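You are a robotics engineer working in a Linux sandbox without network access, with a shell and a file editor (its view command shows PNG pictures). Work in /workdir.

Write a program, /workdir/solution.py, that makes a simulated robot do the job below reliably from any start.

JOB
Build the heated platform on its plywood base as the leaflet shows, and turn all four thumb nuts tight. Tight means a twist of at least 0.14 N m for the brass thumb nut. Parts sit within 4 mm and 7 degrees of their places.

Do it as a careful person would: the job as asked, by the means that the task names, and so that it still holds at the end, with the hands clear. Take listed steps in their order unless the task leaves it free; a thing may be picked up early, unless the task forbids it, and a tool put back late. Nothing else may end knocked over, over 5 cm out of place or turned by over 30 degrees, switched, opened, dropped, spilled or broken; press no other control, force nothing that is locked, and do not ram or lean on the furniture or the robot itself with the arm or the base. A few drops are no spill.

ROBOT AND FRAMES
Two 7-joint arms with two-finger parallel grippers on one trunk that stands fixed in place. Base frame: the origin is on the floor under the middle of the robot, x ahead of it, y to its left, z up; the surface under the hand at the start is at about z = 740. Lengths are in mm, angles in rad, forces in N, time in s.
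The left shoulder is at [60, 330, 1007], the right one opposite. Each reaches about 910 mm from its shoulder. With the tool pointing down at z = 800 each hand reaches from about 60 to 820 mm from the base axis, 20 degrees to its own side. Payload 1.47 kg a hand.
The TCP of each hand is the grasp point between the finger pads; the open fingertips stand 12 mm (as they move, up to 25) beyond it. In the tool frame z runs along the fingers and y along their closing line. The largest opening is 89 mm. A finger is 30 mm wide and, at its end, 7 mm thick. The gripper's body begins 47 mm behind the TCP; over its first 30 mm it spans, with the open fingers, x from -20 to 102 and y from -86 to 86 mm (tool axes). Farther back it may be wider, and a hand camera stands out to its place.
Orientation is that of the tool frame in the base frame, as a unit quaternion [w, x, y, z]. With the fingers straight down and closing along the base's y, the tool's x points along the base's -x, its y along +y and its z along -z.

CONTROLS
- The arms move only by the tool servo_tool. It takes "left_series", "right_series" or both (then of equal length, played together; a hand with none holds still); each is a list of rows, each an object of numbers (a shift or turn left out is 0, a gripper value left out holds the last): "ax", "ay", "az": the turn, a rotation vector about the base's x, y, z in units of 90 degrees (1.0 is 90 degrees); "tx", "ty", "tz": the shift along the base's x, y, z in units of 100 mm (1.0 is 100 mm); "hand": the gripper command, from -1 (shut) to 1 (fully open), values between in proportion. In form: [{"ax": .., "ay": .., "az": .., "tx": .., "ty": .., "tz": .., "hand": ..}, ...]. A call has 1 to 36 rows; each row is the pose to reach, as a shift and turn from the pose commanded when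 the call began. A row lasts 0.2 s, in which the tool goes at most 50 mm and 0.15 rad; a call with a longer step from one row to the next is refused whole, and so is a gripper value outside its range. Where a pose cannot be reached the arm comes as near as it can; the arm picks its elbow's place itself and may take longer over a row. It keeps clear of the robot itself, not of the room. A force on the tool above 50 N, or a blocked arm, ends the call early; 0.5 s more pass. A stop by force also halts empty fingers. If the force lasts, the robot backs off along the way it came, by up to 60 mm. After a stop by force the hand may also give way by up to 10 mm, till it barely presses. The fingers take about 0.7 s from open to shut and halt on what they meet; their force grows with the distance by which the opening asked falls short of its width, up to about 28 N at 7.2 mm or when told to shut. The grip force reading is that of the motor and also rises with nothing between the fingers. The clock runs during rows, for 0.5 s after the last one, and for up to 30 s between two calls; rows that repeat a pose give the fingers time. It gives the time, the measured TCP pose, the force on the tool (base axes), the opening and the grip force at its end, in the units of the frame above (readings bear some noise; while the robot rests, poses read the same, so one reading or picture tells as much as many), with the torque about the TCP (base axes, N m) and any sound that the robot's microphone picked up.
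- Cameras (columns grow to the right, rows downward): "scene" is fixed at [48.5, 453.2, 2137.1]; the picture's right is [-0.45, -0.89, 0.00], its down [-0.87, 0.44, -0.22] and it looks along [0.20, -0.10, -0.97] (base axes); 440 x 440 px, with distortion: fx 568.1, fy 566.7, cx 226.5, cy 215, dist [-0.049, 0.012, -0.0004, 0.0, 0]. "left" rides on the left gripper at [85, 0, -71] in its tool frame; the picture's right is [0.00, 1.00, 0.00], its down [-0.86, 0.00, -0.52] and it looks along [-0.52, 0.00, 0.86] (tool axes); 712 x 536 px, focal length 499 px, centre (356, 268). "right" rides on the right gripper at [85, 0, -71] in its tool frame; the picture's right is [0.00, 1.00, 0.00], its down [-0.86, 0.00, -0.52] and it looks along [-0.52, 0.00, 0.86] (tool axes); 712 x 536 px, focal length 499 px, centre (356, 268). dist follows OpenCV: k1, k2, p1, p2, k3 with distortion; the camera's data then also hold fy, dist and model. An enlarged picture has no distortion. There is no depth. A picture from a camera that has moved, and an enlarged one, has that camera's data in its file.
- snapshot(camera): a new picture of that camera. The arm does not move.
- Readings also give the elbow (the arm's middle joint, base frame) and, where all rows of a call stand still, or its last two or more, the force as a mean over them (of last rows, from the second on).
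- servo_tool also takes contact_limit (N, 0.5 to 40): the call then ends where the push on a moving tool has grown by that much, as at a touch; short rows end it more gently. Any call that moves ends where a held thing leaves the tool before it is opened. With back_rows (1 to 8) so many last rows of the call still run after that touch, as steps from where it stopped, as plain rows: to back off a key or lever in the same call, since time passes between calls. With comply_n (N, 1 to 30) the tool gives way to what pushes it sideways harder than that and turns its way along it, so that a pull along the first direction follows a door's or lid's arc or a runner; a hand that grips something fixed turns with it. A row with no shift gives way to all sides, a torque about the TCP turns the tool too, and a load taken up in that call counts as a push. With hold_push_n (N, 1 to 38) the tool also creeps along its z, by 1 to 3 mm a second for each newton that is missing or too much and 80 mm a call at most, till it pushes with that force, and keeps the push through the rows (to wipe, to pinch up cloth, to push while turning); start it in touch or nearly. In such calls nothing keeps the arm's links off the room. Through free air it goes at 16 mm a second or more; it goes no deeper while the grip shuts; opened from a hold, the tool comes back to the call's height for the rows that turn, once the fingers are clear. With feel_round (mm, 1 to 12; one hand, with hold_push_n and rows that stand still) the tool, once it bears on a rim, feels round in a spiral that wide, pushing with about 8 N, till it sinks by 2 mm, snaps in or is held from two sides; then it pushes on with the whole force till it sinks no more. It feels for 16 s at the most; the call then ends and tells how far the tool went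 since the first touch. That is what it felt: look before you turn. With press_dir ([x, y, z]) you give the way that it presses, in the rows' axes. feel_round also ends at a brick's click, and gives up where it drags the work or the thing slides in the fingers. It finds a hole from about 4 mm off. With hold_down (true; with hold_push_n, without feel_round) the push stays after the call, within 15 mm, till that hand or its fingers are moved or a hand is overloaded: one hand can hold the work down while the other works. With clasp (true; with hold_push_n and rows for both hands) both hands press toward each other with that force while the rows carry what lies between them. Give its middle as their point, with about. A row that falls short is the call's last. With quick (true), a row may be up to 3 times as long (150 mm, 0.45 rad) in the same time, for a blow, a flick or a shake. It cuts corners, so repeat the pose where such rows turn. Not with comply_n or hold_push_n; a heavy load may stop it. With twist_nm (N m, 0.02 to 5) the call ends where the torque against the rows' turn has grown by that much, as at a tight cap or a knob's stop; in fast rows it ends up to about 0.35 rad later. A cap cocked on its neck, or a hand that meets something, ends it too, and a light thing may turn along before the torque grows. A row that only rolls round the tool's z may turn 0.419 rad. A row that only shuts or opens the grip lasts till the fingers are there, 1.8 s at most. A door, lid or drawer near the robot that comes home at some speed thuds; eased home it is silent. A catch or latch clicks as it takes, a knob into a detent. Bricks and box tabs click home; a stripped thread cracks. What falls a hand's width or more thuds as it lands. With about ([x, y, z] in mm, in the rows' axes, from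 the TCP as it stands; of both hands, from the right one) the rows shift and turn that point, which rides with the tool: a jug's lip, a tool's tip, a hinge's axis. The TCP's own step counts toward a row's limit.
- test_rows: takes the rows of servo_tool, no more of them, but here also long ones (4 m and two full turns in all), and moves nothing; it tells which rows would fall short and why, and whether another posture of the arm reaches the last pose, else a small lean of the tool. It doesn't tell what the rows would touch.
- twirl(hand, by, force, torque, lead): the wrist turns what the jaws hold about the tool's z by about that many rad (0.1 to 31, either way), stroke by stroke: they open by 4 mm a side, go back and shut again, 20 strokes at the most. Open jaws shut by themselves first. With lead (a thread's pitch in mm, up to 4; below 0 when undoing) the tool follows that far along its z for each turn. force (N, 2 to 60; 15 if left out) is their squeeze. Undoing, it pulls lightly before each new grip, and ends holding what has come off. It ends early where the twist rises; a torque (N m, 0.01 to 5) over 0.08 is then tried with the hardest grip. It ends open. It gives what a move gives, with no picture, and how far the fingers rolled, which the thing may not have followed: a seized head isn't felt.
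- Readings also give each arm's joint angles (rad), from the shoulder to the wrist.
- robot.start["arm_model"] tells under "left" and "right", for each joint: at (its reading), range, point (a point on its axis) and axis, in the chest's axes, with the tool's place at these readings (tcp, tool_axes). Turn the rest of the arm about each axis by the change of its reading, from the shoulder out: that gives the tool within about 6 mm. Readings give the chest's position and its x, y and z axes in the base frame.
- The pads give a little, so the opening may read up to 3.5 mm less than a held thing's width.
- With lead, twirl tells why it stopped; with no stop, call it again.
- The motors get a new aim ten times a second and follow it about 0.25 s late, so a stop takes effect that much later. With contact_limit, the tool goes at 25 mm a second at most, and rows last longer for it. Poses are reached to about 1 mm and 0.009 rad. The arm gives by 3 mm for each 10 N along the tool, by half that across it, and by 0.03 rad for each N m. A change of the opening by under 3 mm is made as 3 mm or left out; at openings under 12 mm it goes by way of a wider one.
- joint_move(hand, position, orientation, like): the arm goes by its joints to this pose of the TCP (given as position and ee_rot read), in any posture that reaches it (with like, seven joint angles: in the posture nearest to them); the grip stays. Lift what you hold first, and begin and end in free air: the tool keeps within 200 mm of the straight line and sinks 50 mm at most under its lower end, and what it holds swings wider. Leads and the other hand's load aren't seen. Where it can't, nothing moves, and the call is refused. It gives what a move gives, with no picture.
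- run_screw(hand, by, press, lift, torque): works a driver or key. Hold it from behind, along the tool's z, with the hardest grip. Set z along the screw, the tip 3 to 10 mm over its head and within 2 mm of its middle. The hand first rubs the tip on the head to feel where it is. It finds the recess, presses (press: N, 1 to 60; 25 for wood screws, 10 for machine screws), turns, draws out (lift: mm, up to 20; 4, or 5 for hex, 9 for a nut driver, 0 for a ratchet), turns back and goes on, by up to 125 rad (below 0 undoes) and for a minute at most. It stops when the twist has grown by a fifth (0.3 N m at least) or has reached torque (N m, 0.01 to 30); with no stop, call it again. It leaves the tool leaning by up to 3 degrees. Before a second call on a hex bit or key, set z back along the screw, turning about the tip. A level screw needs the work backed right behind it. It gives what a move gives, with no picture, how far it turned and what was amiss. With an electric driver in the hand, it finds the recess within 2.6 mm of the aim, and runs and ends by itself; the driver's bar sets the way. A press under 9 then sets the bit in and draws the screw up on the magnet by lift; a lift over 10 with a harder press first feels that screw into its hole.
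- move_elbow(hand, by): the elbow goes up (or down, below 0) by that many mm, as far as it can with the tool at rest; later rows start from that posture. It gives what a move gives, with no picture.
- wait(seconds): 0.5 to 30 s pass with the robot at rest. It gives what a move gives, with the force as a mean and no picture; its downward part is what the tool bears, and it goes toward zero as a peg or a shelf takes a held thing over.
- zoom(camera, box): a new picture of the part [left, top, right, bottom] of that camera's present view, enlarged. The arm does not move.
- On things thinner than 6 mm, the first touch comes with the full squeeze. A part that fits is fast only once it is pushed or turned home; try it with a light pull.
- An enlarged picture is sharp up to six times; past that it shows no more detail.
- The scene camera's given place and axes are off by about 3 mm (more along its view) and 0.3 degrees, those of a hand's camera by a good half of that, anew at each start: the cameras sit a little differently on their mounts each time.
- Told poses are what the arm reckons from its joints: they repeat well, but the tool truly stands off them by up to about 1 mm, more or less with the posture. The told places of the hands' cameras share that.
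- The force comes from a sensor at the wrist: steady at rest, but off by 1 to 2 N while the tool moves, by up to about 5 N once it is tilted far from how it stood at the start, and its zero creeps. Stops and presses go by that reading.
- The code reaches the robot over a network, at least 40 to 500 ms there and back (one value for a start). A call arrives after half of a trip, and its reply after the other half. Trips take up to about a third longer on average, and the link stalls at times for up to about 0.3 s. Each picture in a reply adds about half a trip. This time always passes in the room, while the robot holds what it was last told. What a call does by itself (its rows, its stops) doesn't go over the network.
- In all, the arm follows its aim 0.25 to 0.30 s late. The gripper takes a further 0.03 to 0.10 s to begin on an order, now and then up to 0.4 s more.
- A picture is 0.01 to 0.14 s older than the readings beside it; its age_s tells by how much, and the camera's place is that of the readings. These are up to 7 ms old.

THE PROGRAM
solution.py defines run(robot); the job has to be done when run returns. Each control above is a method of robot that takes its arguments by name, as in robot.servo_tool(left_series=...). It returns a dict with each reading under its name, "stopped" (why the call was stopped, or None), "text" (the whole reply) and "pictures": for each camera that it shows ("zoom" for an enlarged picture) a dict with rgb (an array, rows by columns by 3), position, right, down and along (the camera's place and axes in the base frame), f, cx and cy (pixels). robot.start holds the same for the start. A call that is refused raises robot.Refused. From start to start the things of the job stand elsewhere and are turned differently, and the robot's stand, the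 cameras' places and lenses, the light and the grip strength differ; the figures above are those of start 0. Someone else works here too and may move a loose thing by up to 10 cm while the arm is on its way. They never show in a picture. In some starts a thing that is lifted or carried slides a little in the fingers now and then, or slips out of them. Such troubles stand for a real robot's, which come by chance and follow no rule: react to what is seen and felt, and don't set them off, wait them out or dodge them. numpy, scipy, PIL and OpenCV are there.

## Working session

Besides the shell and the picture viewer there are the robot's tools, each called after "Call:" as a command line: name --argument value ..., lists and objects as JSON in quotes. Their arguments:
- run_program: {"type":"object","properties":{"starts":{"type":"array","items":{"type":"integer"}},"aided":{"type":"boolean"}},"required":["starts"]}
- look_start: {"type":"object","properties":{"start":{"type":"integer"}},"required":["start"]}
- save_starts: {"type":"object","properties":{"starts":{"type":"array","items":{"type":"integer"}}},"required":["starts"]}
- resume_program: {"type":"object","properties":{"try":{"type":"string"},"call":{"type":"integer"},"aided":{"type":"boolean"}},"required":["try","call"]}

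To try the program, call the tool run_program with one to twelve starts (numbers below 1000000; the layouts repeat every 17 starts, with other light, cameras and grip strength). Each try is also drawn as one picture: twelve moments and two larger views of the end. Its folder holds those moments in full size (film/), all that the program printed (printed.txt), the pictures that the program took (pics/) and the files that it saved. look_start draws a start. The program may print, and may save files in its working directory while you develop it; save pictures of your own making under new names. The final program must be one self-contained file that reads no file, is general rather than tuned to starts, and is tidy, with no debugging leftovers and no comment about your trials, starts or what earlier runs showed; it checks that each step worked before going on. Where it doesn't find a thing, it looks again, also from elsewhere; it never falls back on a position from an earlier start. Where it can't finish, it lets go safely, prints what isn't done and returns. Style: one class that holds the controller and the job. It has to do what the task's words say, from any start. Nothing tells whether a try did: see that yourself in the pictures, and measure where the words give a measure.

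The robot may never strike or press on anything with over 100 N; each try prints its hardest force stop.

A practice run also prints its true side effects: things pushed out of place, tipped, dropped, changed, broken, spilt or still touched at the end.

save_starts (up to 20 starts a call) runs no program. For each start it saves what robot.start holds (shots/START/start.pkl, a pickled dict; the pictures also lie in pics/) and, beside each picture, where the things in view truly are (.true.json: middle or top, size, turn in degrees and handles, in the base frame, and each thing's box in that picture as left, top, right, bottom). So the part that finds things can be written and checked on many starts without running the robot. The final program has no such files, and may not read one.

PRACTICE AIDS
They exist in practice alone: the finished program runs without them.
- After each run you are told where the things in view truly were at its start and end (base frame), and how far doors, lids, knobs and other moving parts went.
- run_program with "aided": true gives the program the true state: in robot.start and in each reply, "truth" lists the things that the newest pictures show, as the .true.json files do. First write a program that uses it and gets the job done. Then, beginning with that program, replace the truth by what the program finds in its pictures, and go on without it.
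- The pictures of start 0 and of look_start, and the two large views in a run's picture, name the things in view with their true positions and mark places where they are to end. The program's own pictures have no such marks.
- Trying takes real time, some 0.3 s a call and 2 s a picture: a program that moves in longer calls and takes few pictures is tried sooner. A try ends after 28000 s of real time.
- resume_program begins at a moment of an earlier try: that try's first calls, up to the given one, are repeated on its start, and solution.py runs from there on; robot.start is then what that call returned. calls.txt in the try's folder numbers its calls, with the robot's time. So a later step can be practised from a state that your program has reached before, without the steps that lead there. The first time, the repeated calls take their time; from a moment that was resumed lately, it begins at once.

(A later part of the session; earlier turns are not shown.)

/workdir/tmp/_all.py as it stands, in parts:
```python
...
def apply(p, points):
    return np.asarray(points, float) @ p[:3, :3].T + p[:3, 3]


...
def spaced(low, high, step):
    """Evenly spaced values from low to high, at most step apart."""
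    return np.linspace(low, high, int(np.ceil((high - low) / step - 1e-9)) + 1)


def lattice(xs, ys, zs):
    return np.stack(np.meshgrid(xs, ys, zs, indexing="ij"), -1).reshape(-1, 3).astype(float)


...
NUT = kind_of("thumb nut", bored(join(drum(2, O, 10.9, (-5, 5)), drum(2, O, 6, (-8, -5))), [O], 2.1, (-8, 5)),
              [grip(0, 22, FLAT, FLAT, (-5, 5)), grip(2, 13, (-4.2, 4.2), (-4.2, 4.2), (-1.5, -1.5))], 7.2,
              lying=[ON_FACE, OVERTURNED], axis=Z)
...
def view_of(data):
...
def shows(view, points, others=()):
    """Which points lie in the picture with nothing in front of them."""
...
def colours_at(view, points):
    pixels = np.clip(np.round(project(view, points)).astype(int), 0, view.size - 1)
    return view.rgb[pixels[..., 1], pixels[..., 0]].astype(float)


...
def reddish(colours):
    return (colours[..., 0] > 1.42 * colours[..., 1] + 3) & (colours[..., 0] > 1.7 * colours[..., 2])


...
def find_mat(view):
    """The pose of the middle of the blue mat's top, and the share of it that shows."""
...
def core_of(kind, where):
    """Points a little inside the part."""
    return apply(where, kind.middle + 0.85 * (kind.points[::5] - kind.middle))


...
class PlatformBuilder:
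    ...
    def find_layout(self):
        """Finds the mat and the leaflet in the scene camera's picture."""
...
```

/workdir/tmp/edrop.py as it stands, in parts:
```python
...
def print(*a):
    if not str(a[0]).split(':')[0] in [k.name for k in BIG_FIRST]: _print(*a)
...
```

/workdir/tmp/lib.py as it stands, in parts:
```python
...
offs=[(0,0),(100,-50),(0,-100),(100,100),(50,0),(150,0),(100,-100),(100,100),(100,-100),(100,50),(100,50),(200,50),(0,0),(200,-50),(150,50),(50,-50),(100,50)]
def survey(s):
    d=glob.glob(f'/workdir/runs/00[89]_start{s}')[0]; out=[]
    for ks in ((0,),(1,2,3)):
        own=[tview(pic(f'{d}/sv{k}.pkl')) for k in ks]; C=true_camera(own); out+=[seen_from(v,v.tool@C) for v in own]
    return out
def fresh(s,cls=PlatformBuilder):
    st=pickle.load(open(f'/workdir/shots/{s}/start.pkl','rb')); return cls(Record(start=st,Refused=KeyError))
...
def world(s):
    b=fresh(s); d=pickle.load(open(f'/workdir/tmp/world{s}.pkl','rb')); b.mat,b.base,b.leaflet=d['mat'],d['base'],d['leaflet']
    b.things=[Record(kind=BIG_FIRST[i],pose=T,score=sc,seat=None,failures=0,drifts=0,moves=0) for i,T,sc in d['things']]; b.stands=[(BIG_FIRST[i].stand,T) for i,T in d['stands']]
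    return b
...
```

Call:
save_starts --starts '[120,121,122,123,124,125,126,127,128,129,130,131,132,133,134,135,136,137,138,139]'

```text
shots/120: start.pkl, pics/000_scene.true.json, pics/000_right.true.json, pics/000_left.true.json
shots/121: start.pkl, pics/000_scene.true.json, pics/000_right.true.json, pics/000_left.true.json
shots/122: start.pkl, pics/000_scene.true.json, pics/000_right.true.json, pics/000_left.true.json
shots/123: start.pkl, pics/000_scene.true.json, pics/000_right.true.json, pics/000_left.true.json
shots/124: start.pkl, pics/000_scene.true.json, pics/000_right.true.json, pics/000_left.true.json
shots/125: start.pkl, pics/000_scene.true.json, pics/000_right.true.json, pics/000_left.true.json
shots/126: start.pkl, pics/000_scene.true.json, pics/000_right.true.json, pics/000_left.true.json
shots/127: start.pkl, pics/000_scene.true.json, pics/000_right.true.json, pics/000_left.true.json
shots/128: start.pkl, pics/000_scene.true.json, pics/000_right.true.json, pics/000_left.true.json
shots/129: start.pkl, pics/000_scene.true.json, pics/000_right.true.json, pics/000_left.true.json
shots/130: start.pkl, pics/000_scene.true.json, pics/000_right.true.json, pics/000_left.true.json
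shots/131: start.pkl, pics/000_scene.true.json, pics/000_right.true.json, pics/000_left.true.json
shots/132: start.pkl, pics/000_scene.true.json, pics/000_right.true.json, pics/000_left.true.json
shots/133: start.pkl, pics/000_scene.true.json, pics/000_right.true.json, pics/000_left.true.json
shots/134: start.pkl, pics/000_scene.true.json, pics/000_right.true.json, pics/000_left.true.json
shots/135: start.pkl, pics/000_scene.true.json, pics/000_right.true.json, pics/000_left.true.json
shots/136: start.pkl, pics/000_scene.true.json, pics/000_right.true.json, pics/000_left.true.json
shots/137: start.pkl, pics/000_scene.true.json, pics/000_right.true.json, pics/000_left.true.json
shots/138: start.pkl, pics/000_scene.true.json, pics/000_right.true.json, pics/000_left.true.json
shots/139: start.pkl, pics/000_scene.true.json, pics/000_right.true.json, pics/000_left.true.json
```

Call:
save_starts --starts '[140,141,142,143,144,145,146,147,148,149,150,151,152,153,154,155,156,157,158,159]'

```text
shots/140: start.pkl, pics/000_scene.true.json, pics/000_right.true.json, pics/000_left.true.json
shots/141: start.pkl, pics/000_scene.true.json, pics/000_right.true.json, pics/000_left.true.json
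shots/142: start.pkl, pics/000_scene.true.json, pics/000_right.true.json, pics/000_left.true.json
shots/143: start.pkl, pics/000_scene.true.json, pics/000_right.true.json, pics/000_left.true.json
shots/144: start.pkl, pics/000_scene.true.json, pics/000_right.true.json, pics/000_left.true.json
shots/145: start.pkl, pics/000_scene.true.json, pics/000_right.true.json, pics/000_left.true.json
shots/146: start.pkl, pics/000_scene.true.json, pics/000_right.true.json, pics/000_left.true.json
shots/147: start.pkl, pics/000_scene.true.json, pics/000_right.true.json, pics/000_left.true.json
shots/148: start.pkl, pics/000_scene.true.json, pics/000_right.true.json, pics/000_left.true.json
shots/149: start.pkl, pics/000_scene.true.json, pics/000_right.true.json, pics/000_left.true.json
shots/150: start.pkl, pics/000_scene.true.json, pics/000_right.true.json, pics/000_left.true.json
shots/151: start.pkl, pics/000_scene.true.json, pics/000_right.true.json, pics/000_left.true.json
shots/152: start.pkl, pics/000_scene.true.json, pics/000_right.true.json, pics/000_left.true.json
shots/153: start.pkl, pics/000_scene.true.json, pics/000_right.true.json, pics/000_left.true.json
shots/154: start.pkl, pics/000_scene.true.json, pics/000_right.true.json, pics/000_left.true.json
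shots/155: start.pkl, pics/000_scene.true.json, pics/000_right.true.json, pics/000_left.true.json
shots/156: start.pkl, pics/000_scene.true.json, pics/000_right.true.json, pics/000_left.true.json
shots/157: start.pkl, pics/000_scene.true.json, pics/000_right.true.json, pics/000_left.true.json
shots/158: start.pkl, pics/000_scene.true.json, pics/000_right.true.json, pics/000_left.true.json
shots/159: start.pkl, pics/000_scene.true.json, pics/000_right.true.json, pics/000_left.true.json
```

```bash
cd /workdir/tmp && cat > t54.py <<'EOF'
from lib import *
rows=[]
for s in range(100,160):
    b=fresh(s); b.find_layout(); o=np.array(offs[s%17]); st=b.robot.start
    share=find_mat(view_of(st['pictures']['scene']))[1]
    out=f"{s} L{s%17} mat {(b.mat[:2,3]-o-[403,290]).round()} {np.degrees(np.arctan2(b.mat[1,0],b.mat[0,0])):.0f} sh{share:.2f} leaf {(b.leaflet[:2,3]-o).round()}"
    for c in ('scene','left','right'):
        v=view_of(st['pictures'][c]); P=apply(b.mat,lattice(spaced(-140,140,10),spaced(-380,380,10),[0])); P=P[shows(v,P)]
        col=colours_at(v,P) if len(P) else np.zeros((0,3)); col=col[col[:,2]>1.05*col[:,0]+5]
        if len(col)>30:
            m=np.median(col,0); g=v.rgb.astype(np.float32).mean(2); noise=np.median(np.abs(g-cv2.GaussianBlur(g,(0,0),1.5)))
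            out+=f" {c[0]}{m.astype(int)} {(m[2]-8)/m[0]:.2f} n{noise:.1f}"
    print(out,flush=True)
EOF
OMP_NUM_THREADS=1 timeout 570 python3 t54.py | sed -E 's/ +/ /g; s/\[ /[/g; s/\.\]/]/g; s/\. / /g'
```

```text
100 L15 mat [-3 0] 0 sh0.61 leaf [642 248] s[90 128 168] 1.78 n1.1 l[100 139 185] 1.77 n1.5 r[107 146 189] 1.69 n0.9
101 L16 mat [-13 0] 0 sh0.58 leaf [614 302] s[84 116 152] 1.71 n1.0 l[94 126 162] 1.64 n1.4 r[93 127 166] 1.70 n1.0
102 L0 mat [-3 10] 0 sh0.64 leaf [630 300] s[87 118 155] 1.69 n0.8 l[85 118 155] 1.73 n1.0 r[82 114 152] 1.76 n0.9
103 L1 mat [-3 -10] 0 sh0.52 leaf [618 346] s[75 105 140] 1.76 n0.8 l[81 117 159] 1.86 n1.4 r[93 129 173] 1.77 n0.9
104 L2 mat [-3 0] 0 sh0.58 leaf [624 182] s[100 131 164] 1.56 n1.0 l[101 136 167] 1.57 n1.2 r[94 127 158] 1.60 n0.7
105 L3 mat [-23 10] 0 sh0.56 leaf [640 324] s[86 114 146] 1.60 n1.2 l[77 102 134] 1.64 n1.7 r[78 108 145] 1.76 n0.9
106 L4 mat [-13 0] 0 sh0.56 leaf [638 212] s[118 156 185] 1.50 n1.4 l[119 156 186] 1.50 n0.7 r[123 152 175] 1.36 n1.1
107 L5 mat [-3 0] 0 sh0.63 leaf [642 332] s[84 117 155] 1.75 n0.8 l[78 108 145] 1.76 n0.9 r[89 116 148] 1.57 n0.5
108 L6 mat [7 -10] 0 sh0.55 leaf [628 292] s[97 128 159] 1.56 n0.9 l[100 138 175] 1.67 n0.9 r[90 123 157] 1.66 n1.8
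109 L7 mat [-3 10] 0 sh0.62 leaf [630 246] s[88 116 142] 1.52 n0.9 l[102 141 175] 1.64 n1.2 r[103 132 157] 1.45 n0.6
110 L8 mat [-3 0] 0 sh0.58 leaf [624 200] s[99 130 157] 1.51 n0.6 l[117 149 191] 1.56 n1.1 r[98 130 169] 1.64 n0.9
111 L9 mat [-3 0] 0 sh0.56 leaf [624 218] s[99 143 187] 1.81 n1.0 l[94 133 173] 1.76 n0.7 r[87 124 161] 1.76 n0.6
112 L10 mat [-3 0] 0 sh0.49 leaf [624 182] s[79 106 132] 1.57 n0.7 l[89 117 150] 1.60 n1.4 r[84 111 140] 1.57 n1.1
113 L11 mat [7 0] 0 sh0.49 leaf [646 290] s[100 141 193] 1.85 n0.9 l[108 157 215] 1.92 n1.1 r[118 162 220] 1.80 n1.1
114 L12 mat [-3 0] 0 sh0.65 leaf [630 224] s[99 138 178] 1.72 n0.9 l[107 141 177] 1.57 n1.4 r[120 164 208] 1.67 n1.2
115 L13 mat [7 0] 0 sh0.52 leaf [640 266] s[91 127 166] 1.74 n1.0 l[96 137 179] 1.78 n1.1 r[111 159 206] 1.78 n1.2
116 L14 mat [7 -10] 0 sh0.58 leaf [640 292] s[101 134 166] 1.56 n1.0 l[133 177 226] 1.64 n0.6 r[133 174 220] 1.59 n0.9
117 L15 mat [-13 0] 0 sh0.61 leaf [614 224] s[84 116 153] 1.73 n0.8 l[95 126 160] 1.60 n1.0 r[84 122 166] 1.88 n1.1
118 L16 mat [-3 0] 0 sh0.56 leaf [630 308] s[116 160 204] 1.69 n1.1 l[98 145 189] 1.85 n0.8 r[111 154 195] 1.68 n1.0
119 L0 mat [-3 10] 0 sh0.65 leaf [630 288] s[77 104 142] 1.74 n1.3 l[95 127 170] 1.71 n1.0 r[82 113 155] 1.79 n0.7
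120 L1 mat [-13 -10] 0 sh0.53 leaf [608 346] s[88 120 162] 1.75 n1.2 l[96 138 177] 1.76 n1.2 r[89 132 176] 1.89 n0.6
121 L2 mat [-3 -10] 0 sh0.61 leaf [624 184] s[100 136 169] 1.61 n0.9 l[123 162 198] 1.54 n1.2 r[106 142 175] 1.58 n1.2
122 L3 mat [7 10] 0 sh0.51 leaf [646 318] s[101 138 172] 1.62 n1.1 l[117 158 196] 1.61 n1.4 r[119 156 192] 1.55 n1.3
123 L4 mat [7 0] 0 sh0.48 leaf [646 218] s[118 143 166] 1.34 n1.5 l[111 143 172] 1.48 n0.7 r[95 126 151] 1.51 n0.8
124 L5 mat [-3 0] 0 sh0.63 leaf [630 344] s[132 171 217] 1.58 n1.1 l[135 173 218] 1.56 n0.6 r[132 175 231] 1.69 n1.2
125 L6 mat [-3 0] 0 sh0.52 leaf [618 296] s[103 133 161] 1.49 n1.2 l[102 135 164] 1.53 n1.1 r[101 127 150] 1.41 n0.6
126 L7 mat [-3 0] 0 sh0.52 leaf [630 248] s[114 157 201] 1.69 n0.9 l[95 126 161] 1.61 n1.2 r[104 142 183] 1.68 n1.5
127 L8 mat [-3 0] 0 sh0.62 leaf [636 254] s[81 118 162] 1.90 n0.7 l[100 142 192] 1.84 n0.7 r[80 123 174] 2.08 n1.0
128 L9 mat [7 10] 0 sh0.66 leaf [628 228] s[111 149 190] 1.64 n0.9 l[111 150 189] 1.63 n1.3 r[94 128 162] 1.64 n0.8
129 L10 mat [-3 -10] 0 sh0.58 leaf [624 196] s[89 120 153] 1.63 n1.0 l[90 118 151] 1.59 n1.3 r[98 126 154] 1.49 n1.2
130 L11 mat [-3 10] 0 sh0.47 leaf [636 300] s[96 128 158] 1.56 n1.2 l[99 133 162] 1.56 n1.8 r[100 139 175] 1.68 n0.8
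131 L12 mat [-3 -10] 0 sh0.58 leaf [624 214] s[104 131 152] 1.38 n0.7 l[111 152 186] 1.60 n0.9 r[93 124 152] 1.55 n1.4
132 L13 mat [-3 10] 0 sh0.66 leaf [630 276] s[105 147 188] 1.71 n1.6 l[115 159 203] 1.70 n1.4 r[119 162 205] 1.66 n0.8
133 L14 mat [-3 0] 0 sh0.52 leaf [630 296] s[92 118 147] 1.51 n1.1 l[97 130 163] 1.60 n1.0 r[106 139 174] 1.57 n1.2
134 L15 mat [7 0] 0 sh0.49 leaf [640 218] s[99 137 173] 1.67 n0.9 l[108 146 181] 1.61 n1.1 r[114 151 188] 1.58 n0.8
135 L16 mat [-3 0] 0 sh0.62 leaf [642 302] s[92 122 150] 1.54 n0.9 l[99 135 168] 1.62 n1.1 r[88 117 143] 1.53 n1.1
136 L0 mat [-3 -10] 0 sh0.52 leaf [648 298] s[94 120 147] 1.48 n1.3 l[102 132 160] 1.49 n1.3 r[146 191 235] 1.55 n1.3
137 L1 mat [-3 0] 0 sh0.59 leaf [612 356] s[88 124 171] 1.85 n1.1 l[76 105 139] 1.73 n0.8 r[122 171 234] 1.84 n0.7
138 L2 mat [7 0] 0 sh0.62 leaf [634 164] s[116 160 196] 1.62 n1.0 l[120 159 191] 1.52 n1.0 r[108 142 172] 1.52 n1.0
139 L3 mat [-13 10] 0 sh0.65 leaf [632 324] s[104 142 181] 1.66 n1.1 l[109 153 197] 1.73 n1.0 r[104 137 172] 1.58 n0.8
140 L4 mat [-3 -10] 0 sh0.57 leaf [648 238] s[97 128 154] 1.51 n1.4 l[94 128 159] 1.61 n0.9 r[95 122 148] 1.47 n0.7
141 L5 mat [-3 0] 0 sh0.63 leaf [642 338] s[107 143 180] 1.61 n1.1 l[103 134 163] 1.50 n1.2 r[109 139 166] 1.45 n0.9
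142 L6 mat [-3 0] 0 sh0.53 leaf [624 296] s[82 109 136] 1.56 n0.9 l[86 115 145] 1.59 n0.6 r[98 135 173] 1.68 n1.0
143 L7 mat [7 -10] 0 sh0.56 leaf [628 244] s[81 112 147] 1.72 n0.9 l[93 132 169] 1.73 n1.5 r[78 109 142] 1.72 n1.5
144 L8 mat [-13 -10] 0 sh0.47 leaf [620 190] s[106 137 165] 1.48 n1.1 l[111 162 207] 1.79 n1.1 r[86 120 154] 1.70 n0.6
145 L9 mat [-3 0] 0 sh0.52 leaf [630 218] s[99 132 164] 1.58 n0.8 l[114 160 212] 1.79 n1.0 r[111 145 183] 1.58 n1.0
146 L10 mat [-3 -10] 0 sh0.55 leaf [630 190] s[138 169 200] 1.39 n0.7 l[119 161 196] 1.58 n1.1 r[93 125 153] 1.56 n1.1
147 L11 mat [-3 10] 0 sh0.64 leaf [630 306] s[106 136 164] 1.47 n1.0 l[106 147 185] 1.67 n0.7 r[106 145 179] 1.61 n0.6
148 L12 mat [-13 0] 0 sh0.62 leaf [620 242] s[102 142 178] 1.67 n1.0 l[103 146 191] 1.78 n0.8 r[98 140 181] 1.77 n0.8
149 L13 mat [-3 10] 0 sh0.63 leaf [636 276] s[107 145 177] 1.58 n1.5 l[122 165 204] 1.61 n0.8 r[149 198 243] 1.58 n0.5
150 L14 mat [-3 10] 0 sh0.67 leaf [660 300] s[78 111 149] 1.81 n1.6 l[87 124 163] 1.78 n0.7 r[97 136 179] 1.75 n0.6
151 L15 mat [7 -10] 0 sh0.60 leaf [628 226] s[105 148 187] 1.70 n0.8 l[132 185 236] 1.73 n0.7 r[113 159 204] 1.73 n0.7
152 L16 mat [-3 10] 0 sh0.56 leaf [624 306] s[89 123 152] 1.62 n1.2 l[116 154 186] 1.53 n1.0 r[118 158 193] 1.57 n1.0
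153 L0 mat [7 10] 0 sh0.55 leaf [664 306] s[88 114 141] 1.51 n0.8 l[87 120 155] 1.69 n1.4 r[100 130 161] 1.53 n0.6
154 L1 mat [-3 -10] 0 sh0.55 leaf [624 376] s[127 160 195] 1.47 n0.9 l[112 146 179] 1.53 n1.5 r[84 110 137] 1.54 n1.3
155 L2 mat [-3 -10] 0 sh0.59 leaf [630 148] s[107 145 178] 1.59 n0.9 l[101 141 178] 1.68 n1.0 r[99 139 176] 1.70 n1.0
156 L3 mat [-13 10] 0 sh0.63 leaf [644 324] s[77 106 142] 1.74 n1.2 l[79 111 157] 1.89 n1.2 r[93 131 177] 1.82 n1.2
157 L4 mat [-13 0] 0 sh0.57 leaf [644 254] s[105 139 174] 1.58 n0.9 l[107 141 178] 1.59 n1.3 r[107 145 186] 1.66 n1.1
158 L5 mat [-13 10] 0 sh0.46 leaf [620 348] s[119 162 208] 1.68 n1.3 l[113 159 207] 1.76 n0.7 r[100 133 169] 1.61 n0.8
159 L6 mat [-13 0] 0 sh0.60 leaf [614 314] s[110 148 179] 1.55 n1.3 l[117 153 179] 1.46 n0.8 r[120 168 209] 1.67 n0.6
```

```bash
cd /workdir/tmp && cat > t55.py <<'EOF'
from lib import *
A=[]
for s in range(17):
    b=world(s); vs=survey(s); P=apply(b.mat,lattice(spaced(-130,130,10),spaced(-370,370,10),[0])); out=f'{s}'
    for v in vs:
        c=colours_at(v,P[shows(v,P)]); c=c[c[:,2]>1.1*c[:,0]]; m=np.median(c,0); A.append(m); out+=f' {m.astype(int)}'
    v=vs[0]; g=np.array([100,137,172])/A[-4]
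    c=np.vstack([colours_at(v,core_of(NUT,t.pose)[shows(v,core_of(NUT,t.pose),[(NUT.shape,t.pose,-3)])]) for t in b.things if t.kind is NUT])
    out+=f' nut red {reddish(c).mean():.2f} {reddish(c*g).mean():.2f} r/g {np.median(c[:,0]/c[:,1]):.2f} {np.median(c[:,0]/c[:,1])*g[0]/g[1]:.2f}'
    print(out)
print(np.mean(A,0))
EOF
OMP_NUM_THREADS=1 timeout 570 python3 t55.py; cat oa.txt ob.txt | cut -c1-200
```

```text
0 [107 142 178] [ 98 135 168] [ 95 132 163] [ 99 138 173] nut red 0.00 0.00 r/g 1.00 0.97
1 [104 144 189] [101 139 173] [102 140 175] [100 139 173] nut red 0.00 0.00 r/g 1.00 1.01
2 [105 144 179] [ 88 119 148] [ 94 127 157] [ 97 133 164] nut red 0.00 0.00 r/g 1.00 1.00
3 [ 95 124 155] [ 85 112 141] [ 88 117 146] [ 86 115 146] nut red 0.00 0.00 r/g 1.14 1.09
4 [ 93 130 173] [ 77 109 146] [ 80 114 153] [ 86 122 164] nut red 0.00 0.00 r/g 1.04 1.06
5 [101 143 176] [112 151 186] [117 157 193] [112 153 190] nut red 0.01 0.03 r/g 1.07 1.10
6 [ 94 134 168] [102 143 180] [101 142 178] [ 97 137 173] nut red 0.00 0.00 r/g 0.97 1.01
7 [ 87 120 153] [100 132 166] [ 99 132 165] [100 133 166] nut red 0.05 0.06 r/g 1.22 1.23
8 [ 95 128 155] [100 132 165] [105 140 175] [ 97 130 164] nut red 0.00 0.00 r/g 1.01 1.00
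9 [104 146 187] [ 83 114 149] [ 83 114 149] [ 88 122 160] nut red 0.00 0.00 r/g 1.15 1.18
10 [100 131 164] [104 132 164] [103 133 163] [105 136 167] nut red 0.00 0.00 r/g 1.03 0.98
11 [100 134 164] [ 91 123 150] [ 91 121 149] [ 88 119 146] nut red 0.00 0.00 r/g 1.06 1.04
12 [ 85 114 141] [ 95 124 148] [ 96 126 150] [100 131 158] nut red 0.00 0.00 r/g 1.19 1.16
13 [112 148 182] [ 88 122 155] [ 98 135 171] [ 98 138 176] nut red 0.00 0.00 r/g 1.03 1.00
14 [109 150 184] [113 152 183] [119 160 192] [104 141 170] nut red 0.00 0.00 r/g 1.01 1.02
15 [111 147 175] [103 144 175] [ 96 136 165] [ 96 136 168] nut red 0.00 0.00 r/g 1.10 1.06
16 [ 93 121 150] [ 99 125 156] [ 96 122 152] [ 93 120 150] nut red 0.06 0.01 r/g 1.25 1.19
[ 97.699 132.36  165.169]
0 bearing block 1 [406. 700. 746.] >L7.8(30,60)w20 2s L2.2(0,0)w13 0s
0 bearing block 2 [368. 711. 750.] >L7.1(45,45)w13 3s L2.2(0,0)w13 0s
0 bearing block 3 [333. 666. 761.] >L19.0(45,45)w13 8s >L8.1(30,60)w13 3s L2.2(0,0)w13 0s
0 thumb nut 1 [450.   2. 761.] >R9.8(15,45)w22 5s R2.8(0,0)w22 2s
0 thumb nut 2 [401.  32. 755.] >R22.5(60,15)w22 5s >R10.0(15,45)w22 5s L2.8(0,0)w22 1s
0 motor 1 [312. -42. 762.] >R16.3(0,0)w73 3s >L9.4(30,60)w73 3s L3.2(0,0)w24.5 0s
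0 motor 2 [269. -93. 762.] >L16.4(0,0)w73 4s >L9.9(30,60)w73 3s R3.3(0,0)w24.5 1s
0 motor 3 [283. -83. 780.] >L21.4(30,60)w73 6s >R10.0(30,60)w73 3s R3.3(0,0)w24.5 1s
0 clamp bar 1 [298. 191. 757.] R11.5(15,47)w10[50. 23.  0.] L4.0(45,0)w14[ 0.  0. 22.] 7s
0 wall 1 [534.  12. 762.] R12.9(15,47)w24[-66.  21.  12.] L4.2(45,0)w5[-0.  0. 31.] 6s
2 bearing block 1 [493. 453. 756.] >L17.4(15,15)w20 5s >L9.8(45,45)w20 5s L2.1(0,0)w13 0s
2 bearing block 2 [602. 319. 750.] >L15.9(15,15)w13 5s >R8.0(45,45)w13 6s R2.2(0,0)w13 0s
2 bearing block 3 [603. 322. 751.] >L19.8(60,30)w13 15s >R8.9(30,60)w13 6s L2.2(0,0)w13 0s
2 thumb nut 1 [ 436. -149.  761.] >L9.8(15,45)w22 12s R2.7(0,0)w22 3s
2 thumb nut 2 [ 380. -124.  755.] >L22.5(60,15)w22 9s >R10.1(15,45)w22 11s L2.8(0,0)w22 3s
2 motor 1 [ 510. -158.  762.] PUSH
2 motor 2 [ 429. -157.  762.] >R18.6(15,15)w73 5s >R9.8(30,60)w73 4s R3.1(0,0)w24.5 0s
2 motor 3 [449. -69. 780.] >L21.7(30,60)w73 8s >R17.1(0,0)w73 4s >L10.4(60,30)w73 4s L3.4(0,0)w24.5 1s
2 clamp bar 1 [295. 164. 757.] R11.8(15,47)w10[-50.  23.   0.] L4.1(45,0)w14[ 0.  0. 22.] 8s
2 wall 1 [527. 448. 762.] L14.0(30,52)w24[-69.  20.  12.] R4.1(45,0)w5[-0.  0. 31.] 8s
4 bearing block 1 [482. 490. 756.] >L15.5(0,0)w20 5s >L7.6(30,60)w20 5s L2.1(0,0)w13 0s
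4 bearing block 2 [449. 530. 760.] >L9.3(30,60)w13 6s L2.1(0,0)w13 0s
4 bearing block 3 [359. 538. 761.] >L19.1(30,60)w13 14s >L7.2(30,60)w13 5s L2.1(0,0)w13 0s
4 thumb nut 1 [ 317. -127.  751.] >L9.8(15,45)w22 8s L2.8(0,0)w22 2s
4 thumb nut 2 [525.  45. 755.] >L22.4(60,15)w22 6s >R9.9(15,45)w22 5s L2.8(0,0)w22 1s
4 motor 1 [524. -80. 762.] >L10.0(30,60)w73 2s L3.1(0,0)w24.5 0s
4 motor 2 [ 477. -107.  753.] >R10.0(30,60)w73 3s L3.3(0,0)w24.5 0s
4 motor 3 [497. -52. 780.] >R28.6(0,0)w24.5 4s >L22.7(60,30)w73 4s >R10.5(30,60)w73 2s L3.1(0,0)w24.5 0s
4 clamp bar 1 [327.  81. 757.] R11.5(15,47)w10[50. 23.  0.] L4.1(45,0)w14[ 0.  0. 22.] 5s
4 wall 1 [576. 582. 762.] >L23.2(0,0)w24[64. 24. 12.] 18s R14.6(0,45)w24[67. 24. 12.] L4.0(45,0)w5[-0.  0. 31.] 4s
6 bearing block 1 [509. 374. 756.] >L15.5(0,0)w20 4s >L7.6(30,60)w20 3s L2.1(0,0)w13 0s
6 bearing block 2 [421. 459. 760.] >L7.3(45,45)w13 3s L2.0(0,0)w13 0s
6 bearing block 3 [526. 409. 761.] >L19.1(45,45)w13 7s >L7.5(30,60)w13 3s L2.1(0,0)w13 0s
6 thumb nut 1 [519. -73. 761.] >R9.7(15,45)w22 6s L2.8(0,0)w22 2s
6 thumb nut 2 [578. -75. 755.] >L22.4(60,15)w22 8s >L9.8(15,45)w22 7s L2.8(0,0)w22 2s
6 motor 1 [ 537. -186.  762.] >R8.5(30,60)w73 3s R3.2(0,0)w24.5 0s
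6 motor 2 [ 564. -149.  762.] >L8.4(30,60)w73 2s R3.3(0,0)w24.5 0s
6 motor 3 [ 594. -155.  780.] >R21.2(30,60)w73 5s >R11.1(30,60)w73 3s R3.2(0,0)w24.5 0s
6 clamp bar 1 [358. 210. 757.] L11.4(15,47)w10[-50.  23.   0.] R4.0(45,0)w14[ 0.  0. 22.] 6s
6 wall 1 [611. 544. 752.] L14.6(15,47)w24[67. 22. 12.] R5.7(47,15)w5[-14.   0.  43.] 5s
8 bearing block 1 [486. 448. 756.] >L17.1(15,15)w20! 7s >L7.7(30,60)w20 3s L2.1(0,0)w13 0s
8 bearing block 2 [602. 366. 760.] >L7.0(45,45)w13 4s L2.1(0,0)w13 0s
8 bearing block 3 [547. 374. 761.] >L20.2(60,30)w20 8s >L7.5(30,60)w20 4s L2.1(0,0)w13 0s
8 thumb nut 1 [392. -88. 761.] >R9.8(15,45)w22 6s L2.8(0,0)w22 2s
8 thumb nut 2 [364. -19. 755.] >R23.7(60,15)w22 5s >L9.9(15,45)w22 5s L2.7(0,0)w22 2s
8 motor 1 [ 478. -128.  762.] PUSH
8 motor 2 [ 501. -134.  762.] >R9.8(30,60)w73 2s R3.2(0,0)w24.5 0s
8 motor 3 [ 532. -112.  780.] >L22.2(30,60)w73 4s >L17.8(0,0)w73 2s >L9.8(30,60)w73 2s L3.0(0,0)w24.5 0s
8 clamp bar 1 [385.  57. 757.] L11.4(15,47)w10[50. 23.  0.] R4.0(45,0)w14[ 0.  0. 22.] 5s
8 wall 1 [633. -94. 762.] R13.4(0,45)w24[67. 16. 12.] L4.0(45,0)w5[-0.  0. 31.] 4s
10 bearing block 1 [384. 526. 756.] >L7.6(30,60)w20 3s L2.1(0,0)w13 0s
10 bearing block 2 [399. 514. 760.] >L14.1(0,0)w13 3s >L14.2(0,0)w13 3s >L7.8(45,45)w13 3s L2.0(0,0)w13 0s
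10 bearing block 3 [417. 554. 761.] >L18.8(45,45)w13 9s >L7.4(45,45)w13 4s L2.1(0,0)w13 0s
10 thumb nut 1 [557. -31. 761.] >L9.7(15,45)w22 5s L2.8(0,0)w22 1s
10 thumb nut 2 [376. 110. 755.] >R22.5(60,15)w22 5s >R9.9(15,45)w22 5s L2.8(0,0)w22 1s
10 motor 1 [400.  57. 762.] >L10.4(30,60)w73 2s L3.0(0,0)w24.5 0s
10 motor 2 [405.   0. 762.] >R10.5(30,60)w73 2s L3.1(0,0)w24.5 0s
10 motor 3 [361.  60. 780.] >L22.8(30,60)w73 4s >L9.4(30,60)w73 2s L3.3(0,0)w24.5 0s
10 clamp bar 1 [394. 395. 757.] >L15.2(0,0)w10[ 0. 19.  0.] 14s R11.5(15,47)w10[-50.  23.   0.] L4.1(45,0)w14[ 0.  0. 22.] 5s
10 wall 1 [593. 130. 752.] R16.1(0,45)w24[-82.  24.  12.]! L4.0(45,0)w5[-0.  0. 31.] 6s
12 bearing block 1 [471. 528. 756.] >L7.8(30,60)w20 3s L2.3(0,0)w13 0s
12 bearing block 2 [397. 501. 760.] >L14.2(0,0)w13 2s >L14.2(0,0)w13 3s >L14.4(0,0)w13 4s >L15.3(0,0)w13 4s >L15.1(0,0)w13 4s LOOP
12 bearing block 3 [299. 515. 761.] >L19.2(30,60)w13 10s >L7.7(45,45)w13 5s L2.2(0,0)w13 0s
12 thumb nut 1 [243.  33. 751.] >R14.0(47,0)w22! 9s L3.0(0,0)w22 1s
12 thumb nut 2 [220.  34. 745.] >R22.7(60,15)w22 4s >R10.0(15,45)w22 5s L2.8(0,0)w22 2s
12 clamp bar 1 [258. 197. 757.] R11.6(15,47)w10[-53.  23.   0.] L4.0(45,0)w14[ 0.  0. 22.] 5s
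12 wall 1 [543.  29. 762.] R13.5(15,47)w24[-67.  23.  12.] L4.2(45,0)w5[-0.  0. 31.] 4s
14 bearing block 1 [744. 567. 746.] >L15.4(15,15)w20 2s >L7.4(30,60)w20 2s L2.1(0,0)w13 0s
14 bearing block 2 [425. 677. 760.] >L6.9(45,45)w13 3s L2.0(0,0)w13 0s
14 bearing block 3 [754. 499. 751.] >L19.3(45,45)w13 8s >L7.1(30,60)w13 4s L2.1(0,0)w13 0s
14 thumb nut 1 [511. -13. 761.] >L9.7(15,45)w22 6s L2.7(0,0)w22 1s
14 thumb nut 2 [620.  -8. 755.] >R22.4(60,15)w22 4s >R9.9(15,45)w22 7s L2.8(0,0)w22 1s
14 clamp bar 1 [460. 506. 757.] >L15.1(0,0)w10[ 0. 19.  0.] 12s R11.5(15,47)w10[50. 23.  0.] L4.1(45,0)w14[ 0.  0. 22.] 4s
14 wall 1 [685. 102. 762.] R13.5(0,45)w24[67. 15. 12.] L4.0(45,0)w5[-0.  0. 31.] 4s
16 bearing block 1 [706. 595. 746.] PUSH
16 bearing block 2 [636. 551. 769.] >L7.1(45,45)w13 3s L2.1(0,0)w13 0s
16 bearing block 3 [439. 567. 761.] >L18.9(45,45)w13 7s >L7.3(45,45)w13 2s L2.1(0,0)w13 0s
16 thumb nut 1 [395. -14. 761.] >R9.7(15,45)w22 5s L2.8(0,0)w22 1s
16 thumb nut 2 [450. -14. 755.] >L22.4(60,15)w22 5s >R9.9(15,45)w22 5s L2.8(0,0)w22 1s
16 motor 1 [370. -14. 762.] >L10.2(30,60)w73 2s L3.7(0,0)w24.5 0s
16 motor 2 [357.  76. 762.] >L9.2(30,60)w73 2s L3.1(0,0)w24.5 0s
16 motor 3 [410. -34. 780.] >L21.6(30,60)w73 5s >L9.6(30,60)w73 2s L3.1(0,0)w24.5 0s
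16 clamp bar 1 [392. 398. 757.] R11.8(15,47)w10[-50.  23.   0.] L4.1(45,0)w14[ 0.  0. 22.] 4s
16 wall 1 [638. 617. 762.] >L22.3(0,0)w24[-64.  24.  12.] 13s R14.4(0,45)w24[-66.  24.  12.] L4.0(45,0)w5[-0.  0. 31.] 3s
1 bearing block 1 [430. 678. 746.] >L7.7(30,60)w20 4s L2.1(0,0)w13 0s
1 bearing block 2 [504. 686. 750.] >L6.9(45,45)w13 4s L2.0(0,0)w13 0s
1 bearing block 3 [470. 642. 751.] >L19.2(30,60)w13 7s >L7.2(30,60)w13 2s L2.0(0,0)w13 0s
1 thumb nut 1 [ 542. -124.  761.] >R9.7(15,45)w22 5s L2.8(0,0)w22 2s
1 thumb nut 2 [ 435. -114.  755.] >L22.4(60,15)w22 4s >L10.0(15,45)w22 5s L2.8(0,0)w22 1s
1 motor 1 [573.  30. 762.] >R8.3(30,60)w73 4s L3.2(0,0)w24.5 0s
1 motor 2 [529. -15. 762.] >R16.7(0,0)w73 5s >L9.1(30,60)w73 4s L3.1(0,0)w24.5 0s
1 motor 3 [562. -12. 780.] >L21.8(30,60)w73 7s >R9.9(30,60)w73 4s L3.3(0,0)w24.5 0s
1 clamp bar 1 [535. 438. 757.] >L16.4(0,0)w10[21. 19.  0.] 19s R11.4(15,47)w10[50. 23.  0.] L4.0(45,0)w14[ 0.  0. 22.] 6s
1 wall 1 [639. 525. 762.] >L21.5(0,0)w24[-64.  24.  12.] 23s R14.4(0,45)w24[-66.  24.  12.] L4.0(45,0)w5[-0.  0. 31.] 5s
3 bearing block 1 [436. 720. 756.] >L7.4(30,60)w20 5s L2.1(0,0)w13 0s
3 bearing block 2 [414. 731. 760.] >L7.0(30,60)w13 5s L2.1(0,0)w13 0s
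3 bearing block 3 [316. 628. 751.] >L19.0(30,60)w13 13s >L7.1(45,45)w13 5s L2.1(0,0)w13 0s
3 thumb nut 1 [479. 129. 761.] >L9.7(15,45)w22 10s L2.7(0,0)w22 2s
3 thumb nut 2 [529.  80. 755.] >L22.4(60,15)w22 7s >R10.0(15,45)w22 9s L2.7(0,0)w22 2s
3 motor 1 [550.  41. 762.] >L9.2(30,60)w73 4s L3.7(0,0)w73 1s
3 motor 2 [574. 158. 762.] >L11.7(30,60)w73 4s L3.5(0,0)w24.5 0s
3 motor 3 [573. 125. 780.] >L28.3(0,0)w24.5 8s >R22.5(60,30)w73 8s >L10.4(30,60)w73 4s L3.0(0,0)w24.5 0s
3 clamp bar 1 [335. 333. 747.] R11.7(15,47)w10[-50.  23.   0.]! L4.1(45,0)w14[ 0.  0. 21.] 12s
3 wall 1 [602. 682. 752.] >L24.7(0,0)w24[-84.  24.  12.]! 31s R14.5(0,45)w24[-66.  24.  12.] L4.1(45,0)w5[-0.  0. 31.] 4s
5 bearing block 1 [455. 515. 756.] >L7.4(30,60)w20 3s L2.1(0,0)w13 0s
5 bearing block 2 [444. 577. 760.] >L7.2(45,45)w13 3s L2.0(0,0)w13 0s
5 bearing block 3 [577. 706. 751.] >L19.0(45,45)w13 7s >L7.1(30,60)w13 3s L2.0(0,0)w13 0s
5 thumb nut 1 [ 461. -162.  751.] >R9.8(15,45)w22 5s L2.8(0,0)w22 1s
5 thumb nut 2 [489. -77. 755.] >L22.4(60,15)w22 5s >L10.2(15,45)w22 6s L2.7(0,0)w22 2s
5 motor 1 [547.   6. 763.] PUSH
5 motor 2 [605.   6. 763.] >L11.0(30,60)w73 2s L3.1(0,0)w24.5 0s
5 motor 3 [623. -41. 780.] >R21.9(30,60)w73 6s >L17.9(0,0)w73 3s >L9.7(30,60)w73 3s L3.1(0,0)w24.5 0s
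5 clamp bar 1 [422. 224. 757.] R11.6(15,47)w10[-50.  23.   0.] L4.1(45,0)w14[ 0.  0. 22.] 5s
5 wall 1 [691. 586. 762.] >L23.8(15,15)w24[-63.  26.  12.] 17s R14.4(0,45)w24[67. 24. 12.] L4.0(45,0)w5[-0.  0. 31.] 3s
7 bearing block 1 [534. 533. 756.] >L8.6(30,60)w20 3s L2.1(0,0)w13 0s
7 bearing block 2 [528. 584. 760.] >L14.9(0,0)w13 6s >L7.1(45,45)w13 4s L2.1(0,0)w13 0s
7 bearing block 3 [479. 604. 761.] >L18.8(45,45)w13 9s >L7.0(30,60)w13 3s L2.2(0,0)w13 0s
7 thumb nut 1 [444. -80. 751.] >R9.8(15,45)w22 6s L2.8(0,0)w22 2s
7 thumb nut 2 [594. 165. 755.] >L22.4(60,15)w22 7s >R10.0(15,45)w22 7s L2.8(0,0)w22 1s
7 motor 1 [574.  53. 762.] >L8.3(30,60)w73 3s L3.6(0,0)w24.5 0s
7 motor 2 [549.  85. 762.] >L8.2(30,60)w73 2s L3.1(0,0)w24.5 0s
7 motor 3 [625.  90. 789.] >L20.8(30,60)w73 5s >R17.0(0,0)w73 2s >L9.7(60,30)w73 2s L3.1(0,0)w24.5 0s
7 clamp bar 1 [415. 355. 757.] R11.7(15,47)w10[-50.  23.   0.] L4.1(45,0)w14[ 0.  0. 22.] 4s
7 wall 1 [529.  88. 752.] R14.5(0,45)w24[-66.  24.  12.] L4.1(45,0)w5[-0.  0. 31.] 3s
9 bearing block 1 [401. 661. 756.] >L7.7(30,60)w20 3s L2.1(0,0)w13 0s
9 bearing block 2 [762. 545. 750.] >L7.2(45,45)w13 3s L2.0(0,0)w13 0s
9 bearing block 3 [495. 565. 761.] >L18.9(45,45)w13 8s >L7.1(30,60)w13 3s L2.1(0,0)w13 0s
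9 thumb nut 1 [335. 101. 751.] >R15.6(21,60)w22 5s L2.7(0,0)w22 1s
9 thumb nut 2 [361. -45. 755.] >L21.7(30,45)w22 5s >R9.9(15,45)w22 5s L2.8(0,0)w22 1s
9 motor 1 [552. 124. 762.] >L9.7(30,60)w73 2s L3.1(0,0)w24.5 0s
9 motor 2 [567. -15. 762.] >L11.0(30,60)w73 2s L3.0(0,0)w24.5 0s
9 motor 3 [577. -28. 780.] >L21.6(30,60)w73 4s >R17.4(0,0)w73 2s >L10.0(60,30)w73 2s L3.4(0,0)w24.5 0s
9 clamp bar 1 [359. 464. 757.] R13.5(30,52)w10[56. 24.  0.] L4.1(45,0)w14[ 0.  0. 22.] 4s
9 wall 1 [605. 622. 752.] >L26.2(0,0)w24[94. 24. 12.]! 25s R14.6(0,45)w24[-66.  24.  12.] L4.0(45,0)w5[-0.  0. 31.] 3s
11 bearing block 1 [470. 613. 756.] >L7.9(30,60)w20 3s L2.2(0,0)w13 0s
11 bearing block 2 [382. 593. 750.] >L7.0(30,60)w13 3s L2.1(0,0)w13 0s
11 bearing block 3 [546. 727. 761.] >L18.9(45,45)w13 8s >L7.1(45,45)w13 3s L2.1(0,0)w13 0s
11 thumb nut 1 [537. -29. 761.] >R10.1(30,30)w22 6s L2.7(0,0)w22 1s
11 thumb nut 2 [603.  65. 755.] >L22.4(60,15)w22 4s >L10.2(15,45)w22 6s L2.7(0,0)w22 1s
11 motor 1 [525. -25. 762.] >L9.3(30,60)w73 2s L3.7(0,0)w24.5 0s
11 motor 2 [546. -20. 762.] >L9.6(30,60)w73 2s L3.1(0,0)w24.5 0s
11 motor 3 [516. -37. 780.] >R21.8(60,30)w73 5s >L10.4(30,60)w73 2s L3.0(0,0)w24.5 0s
11 clamp bar 1 [493. 316. 757.] R11.6(15,47)w10[50. 23.  0.] L4.1(45,0)w14[ 0.  0. 22.] 6s
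11 wall 1 [692. 130. 752.] R18.4(30,52)w24[-83.  27.  12.]! L4.0(45,0)w5[-0.  0. 31.] 10s
13 bearing block 1 [574. 588. 756.] PUSH
13 bearing block 2 [647. 427. 760.] PUSH
13 bearing block 3 [505. 484. 761.] >L18.9(45,45)w13 7s >L7.0(30,60)w13 3s L2.1(0,0)w13 0s
13 thumb nut 1 [524.  58. 761.] >R15.5(0,0)w22 6s >R10.0(15,45)w22 6s L2.8(0,0)w22 1s
13 thumb nut 2 [ 521. -123.  755.] >L22.4(60,15)w22 4s >L10.2(15,45)w22 5s L2.8(0,0)w22 1s
13 motor 1 [ 593. -189.  753.] >R8.9(30,60)w73 2s L3.4(0,0)w24.5 0s
13 motor 2 [ 609. -128.  763.] >R9.1(30,60)w73 2s L3.4(0,0)w24.5 0s
13 motor 3 [ 584. -114.  780.] >L21.5(60,30)w73 7s >R13.2(30,60)w73 3s L3.1(0,0)w24.5 0s
13 clamp bar 1 [469. 110. 757.] R11.5(15,47)w10[50. 23.  0.] L4.1(45,0)w14[ 0.  0. 22.] 5s
13 wall 1 [686. 517. 752.] L18.1(0,45)w24[-82.  24.  12.] R6.3(47,15)w5[17.  0. 43.] 5s
15 bearing block 1 [635. 365. 746.] >L14.7(0,0)w20 4s >L7.6(30,60)w20 5s L2.1(0,0)w13 0s
15 bearing block 2 [340. 520. 760.] >L7.3(45,45)w13 3s L2.0(0,0)w13 0s
15 bearing block 3 [382. 519. 761.] >L19.2(45,45)w13 8s >L7.1(45,45)w13 3s L2.0(0,0)w13 0s
15 thumb nut 1 [ 551. -146.  761.] >L9.7(15,45)w22 6s L2.8(0,0)w22 2s
15 thumb nut 2 [ 399. -165.  745.] >R22.9(60,15)w22 5s >R9.9(15,45)w22 5s R2.8(0,0)w22 1s
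15 motor 1 [477. -12. 763.] >L9.7(30,60)w73 2s R3.2(0,0)w24.5 0s
15 motor 2 [434.   7. 763.] >R9.5(30,60)w73 2s R3.3(0,0)w24.5 0s
15 motor 3 [ 504. -103.  780.] >R22.6(30,60)w73 5s >R9.8(30,60)w73 2s R3.2(0,0)w24.5 0s
15 clamp bar 1 [335. 426. 757.] R11.9(15,47)w10[-50.  23.   0.] L4.1(45,0)w14[ 0.  0. 22.] 5s
15 wall 1 [581. 558. 762.] L16.5(15,47)w24[-86.  18.  12.] R6.0(47,15)w5[-14.   0.  43.] 4s
```

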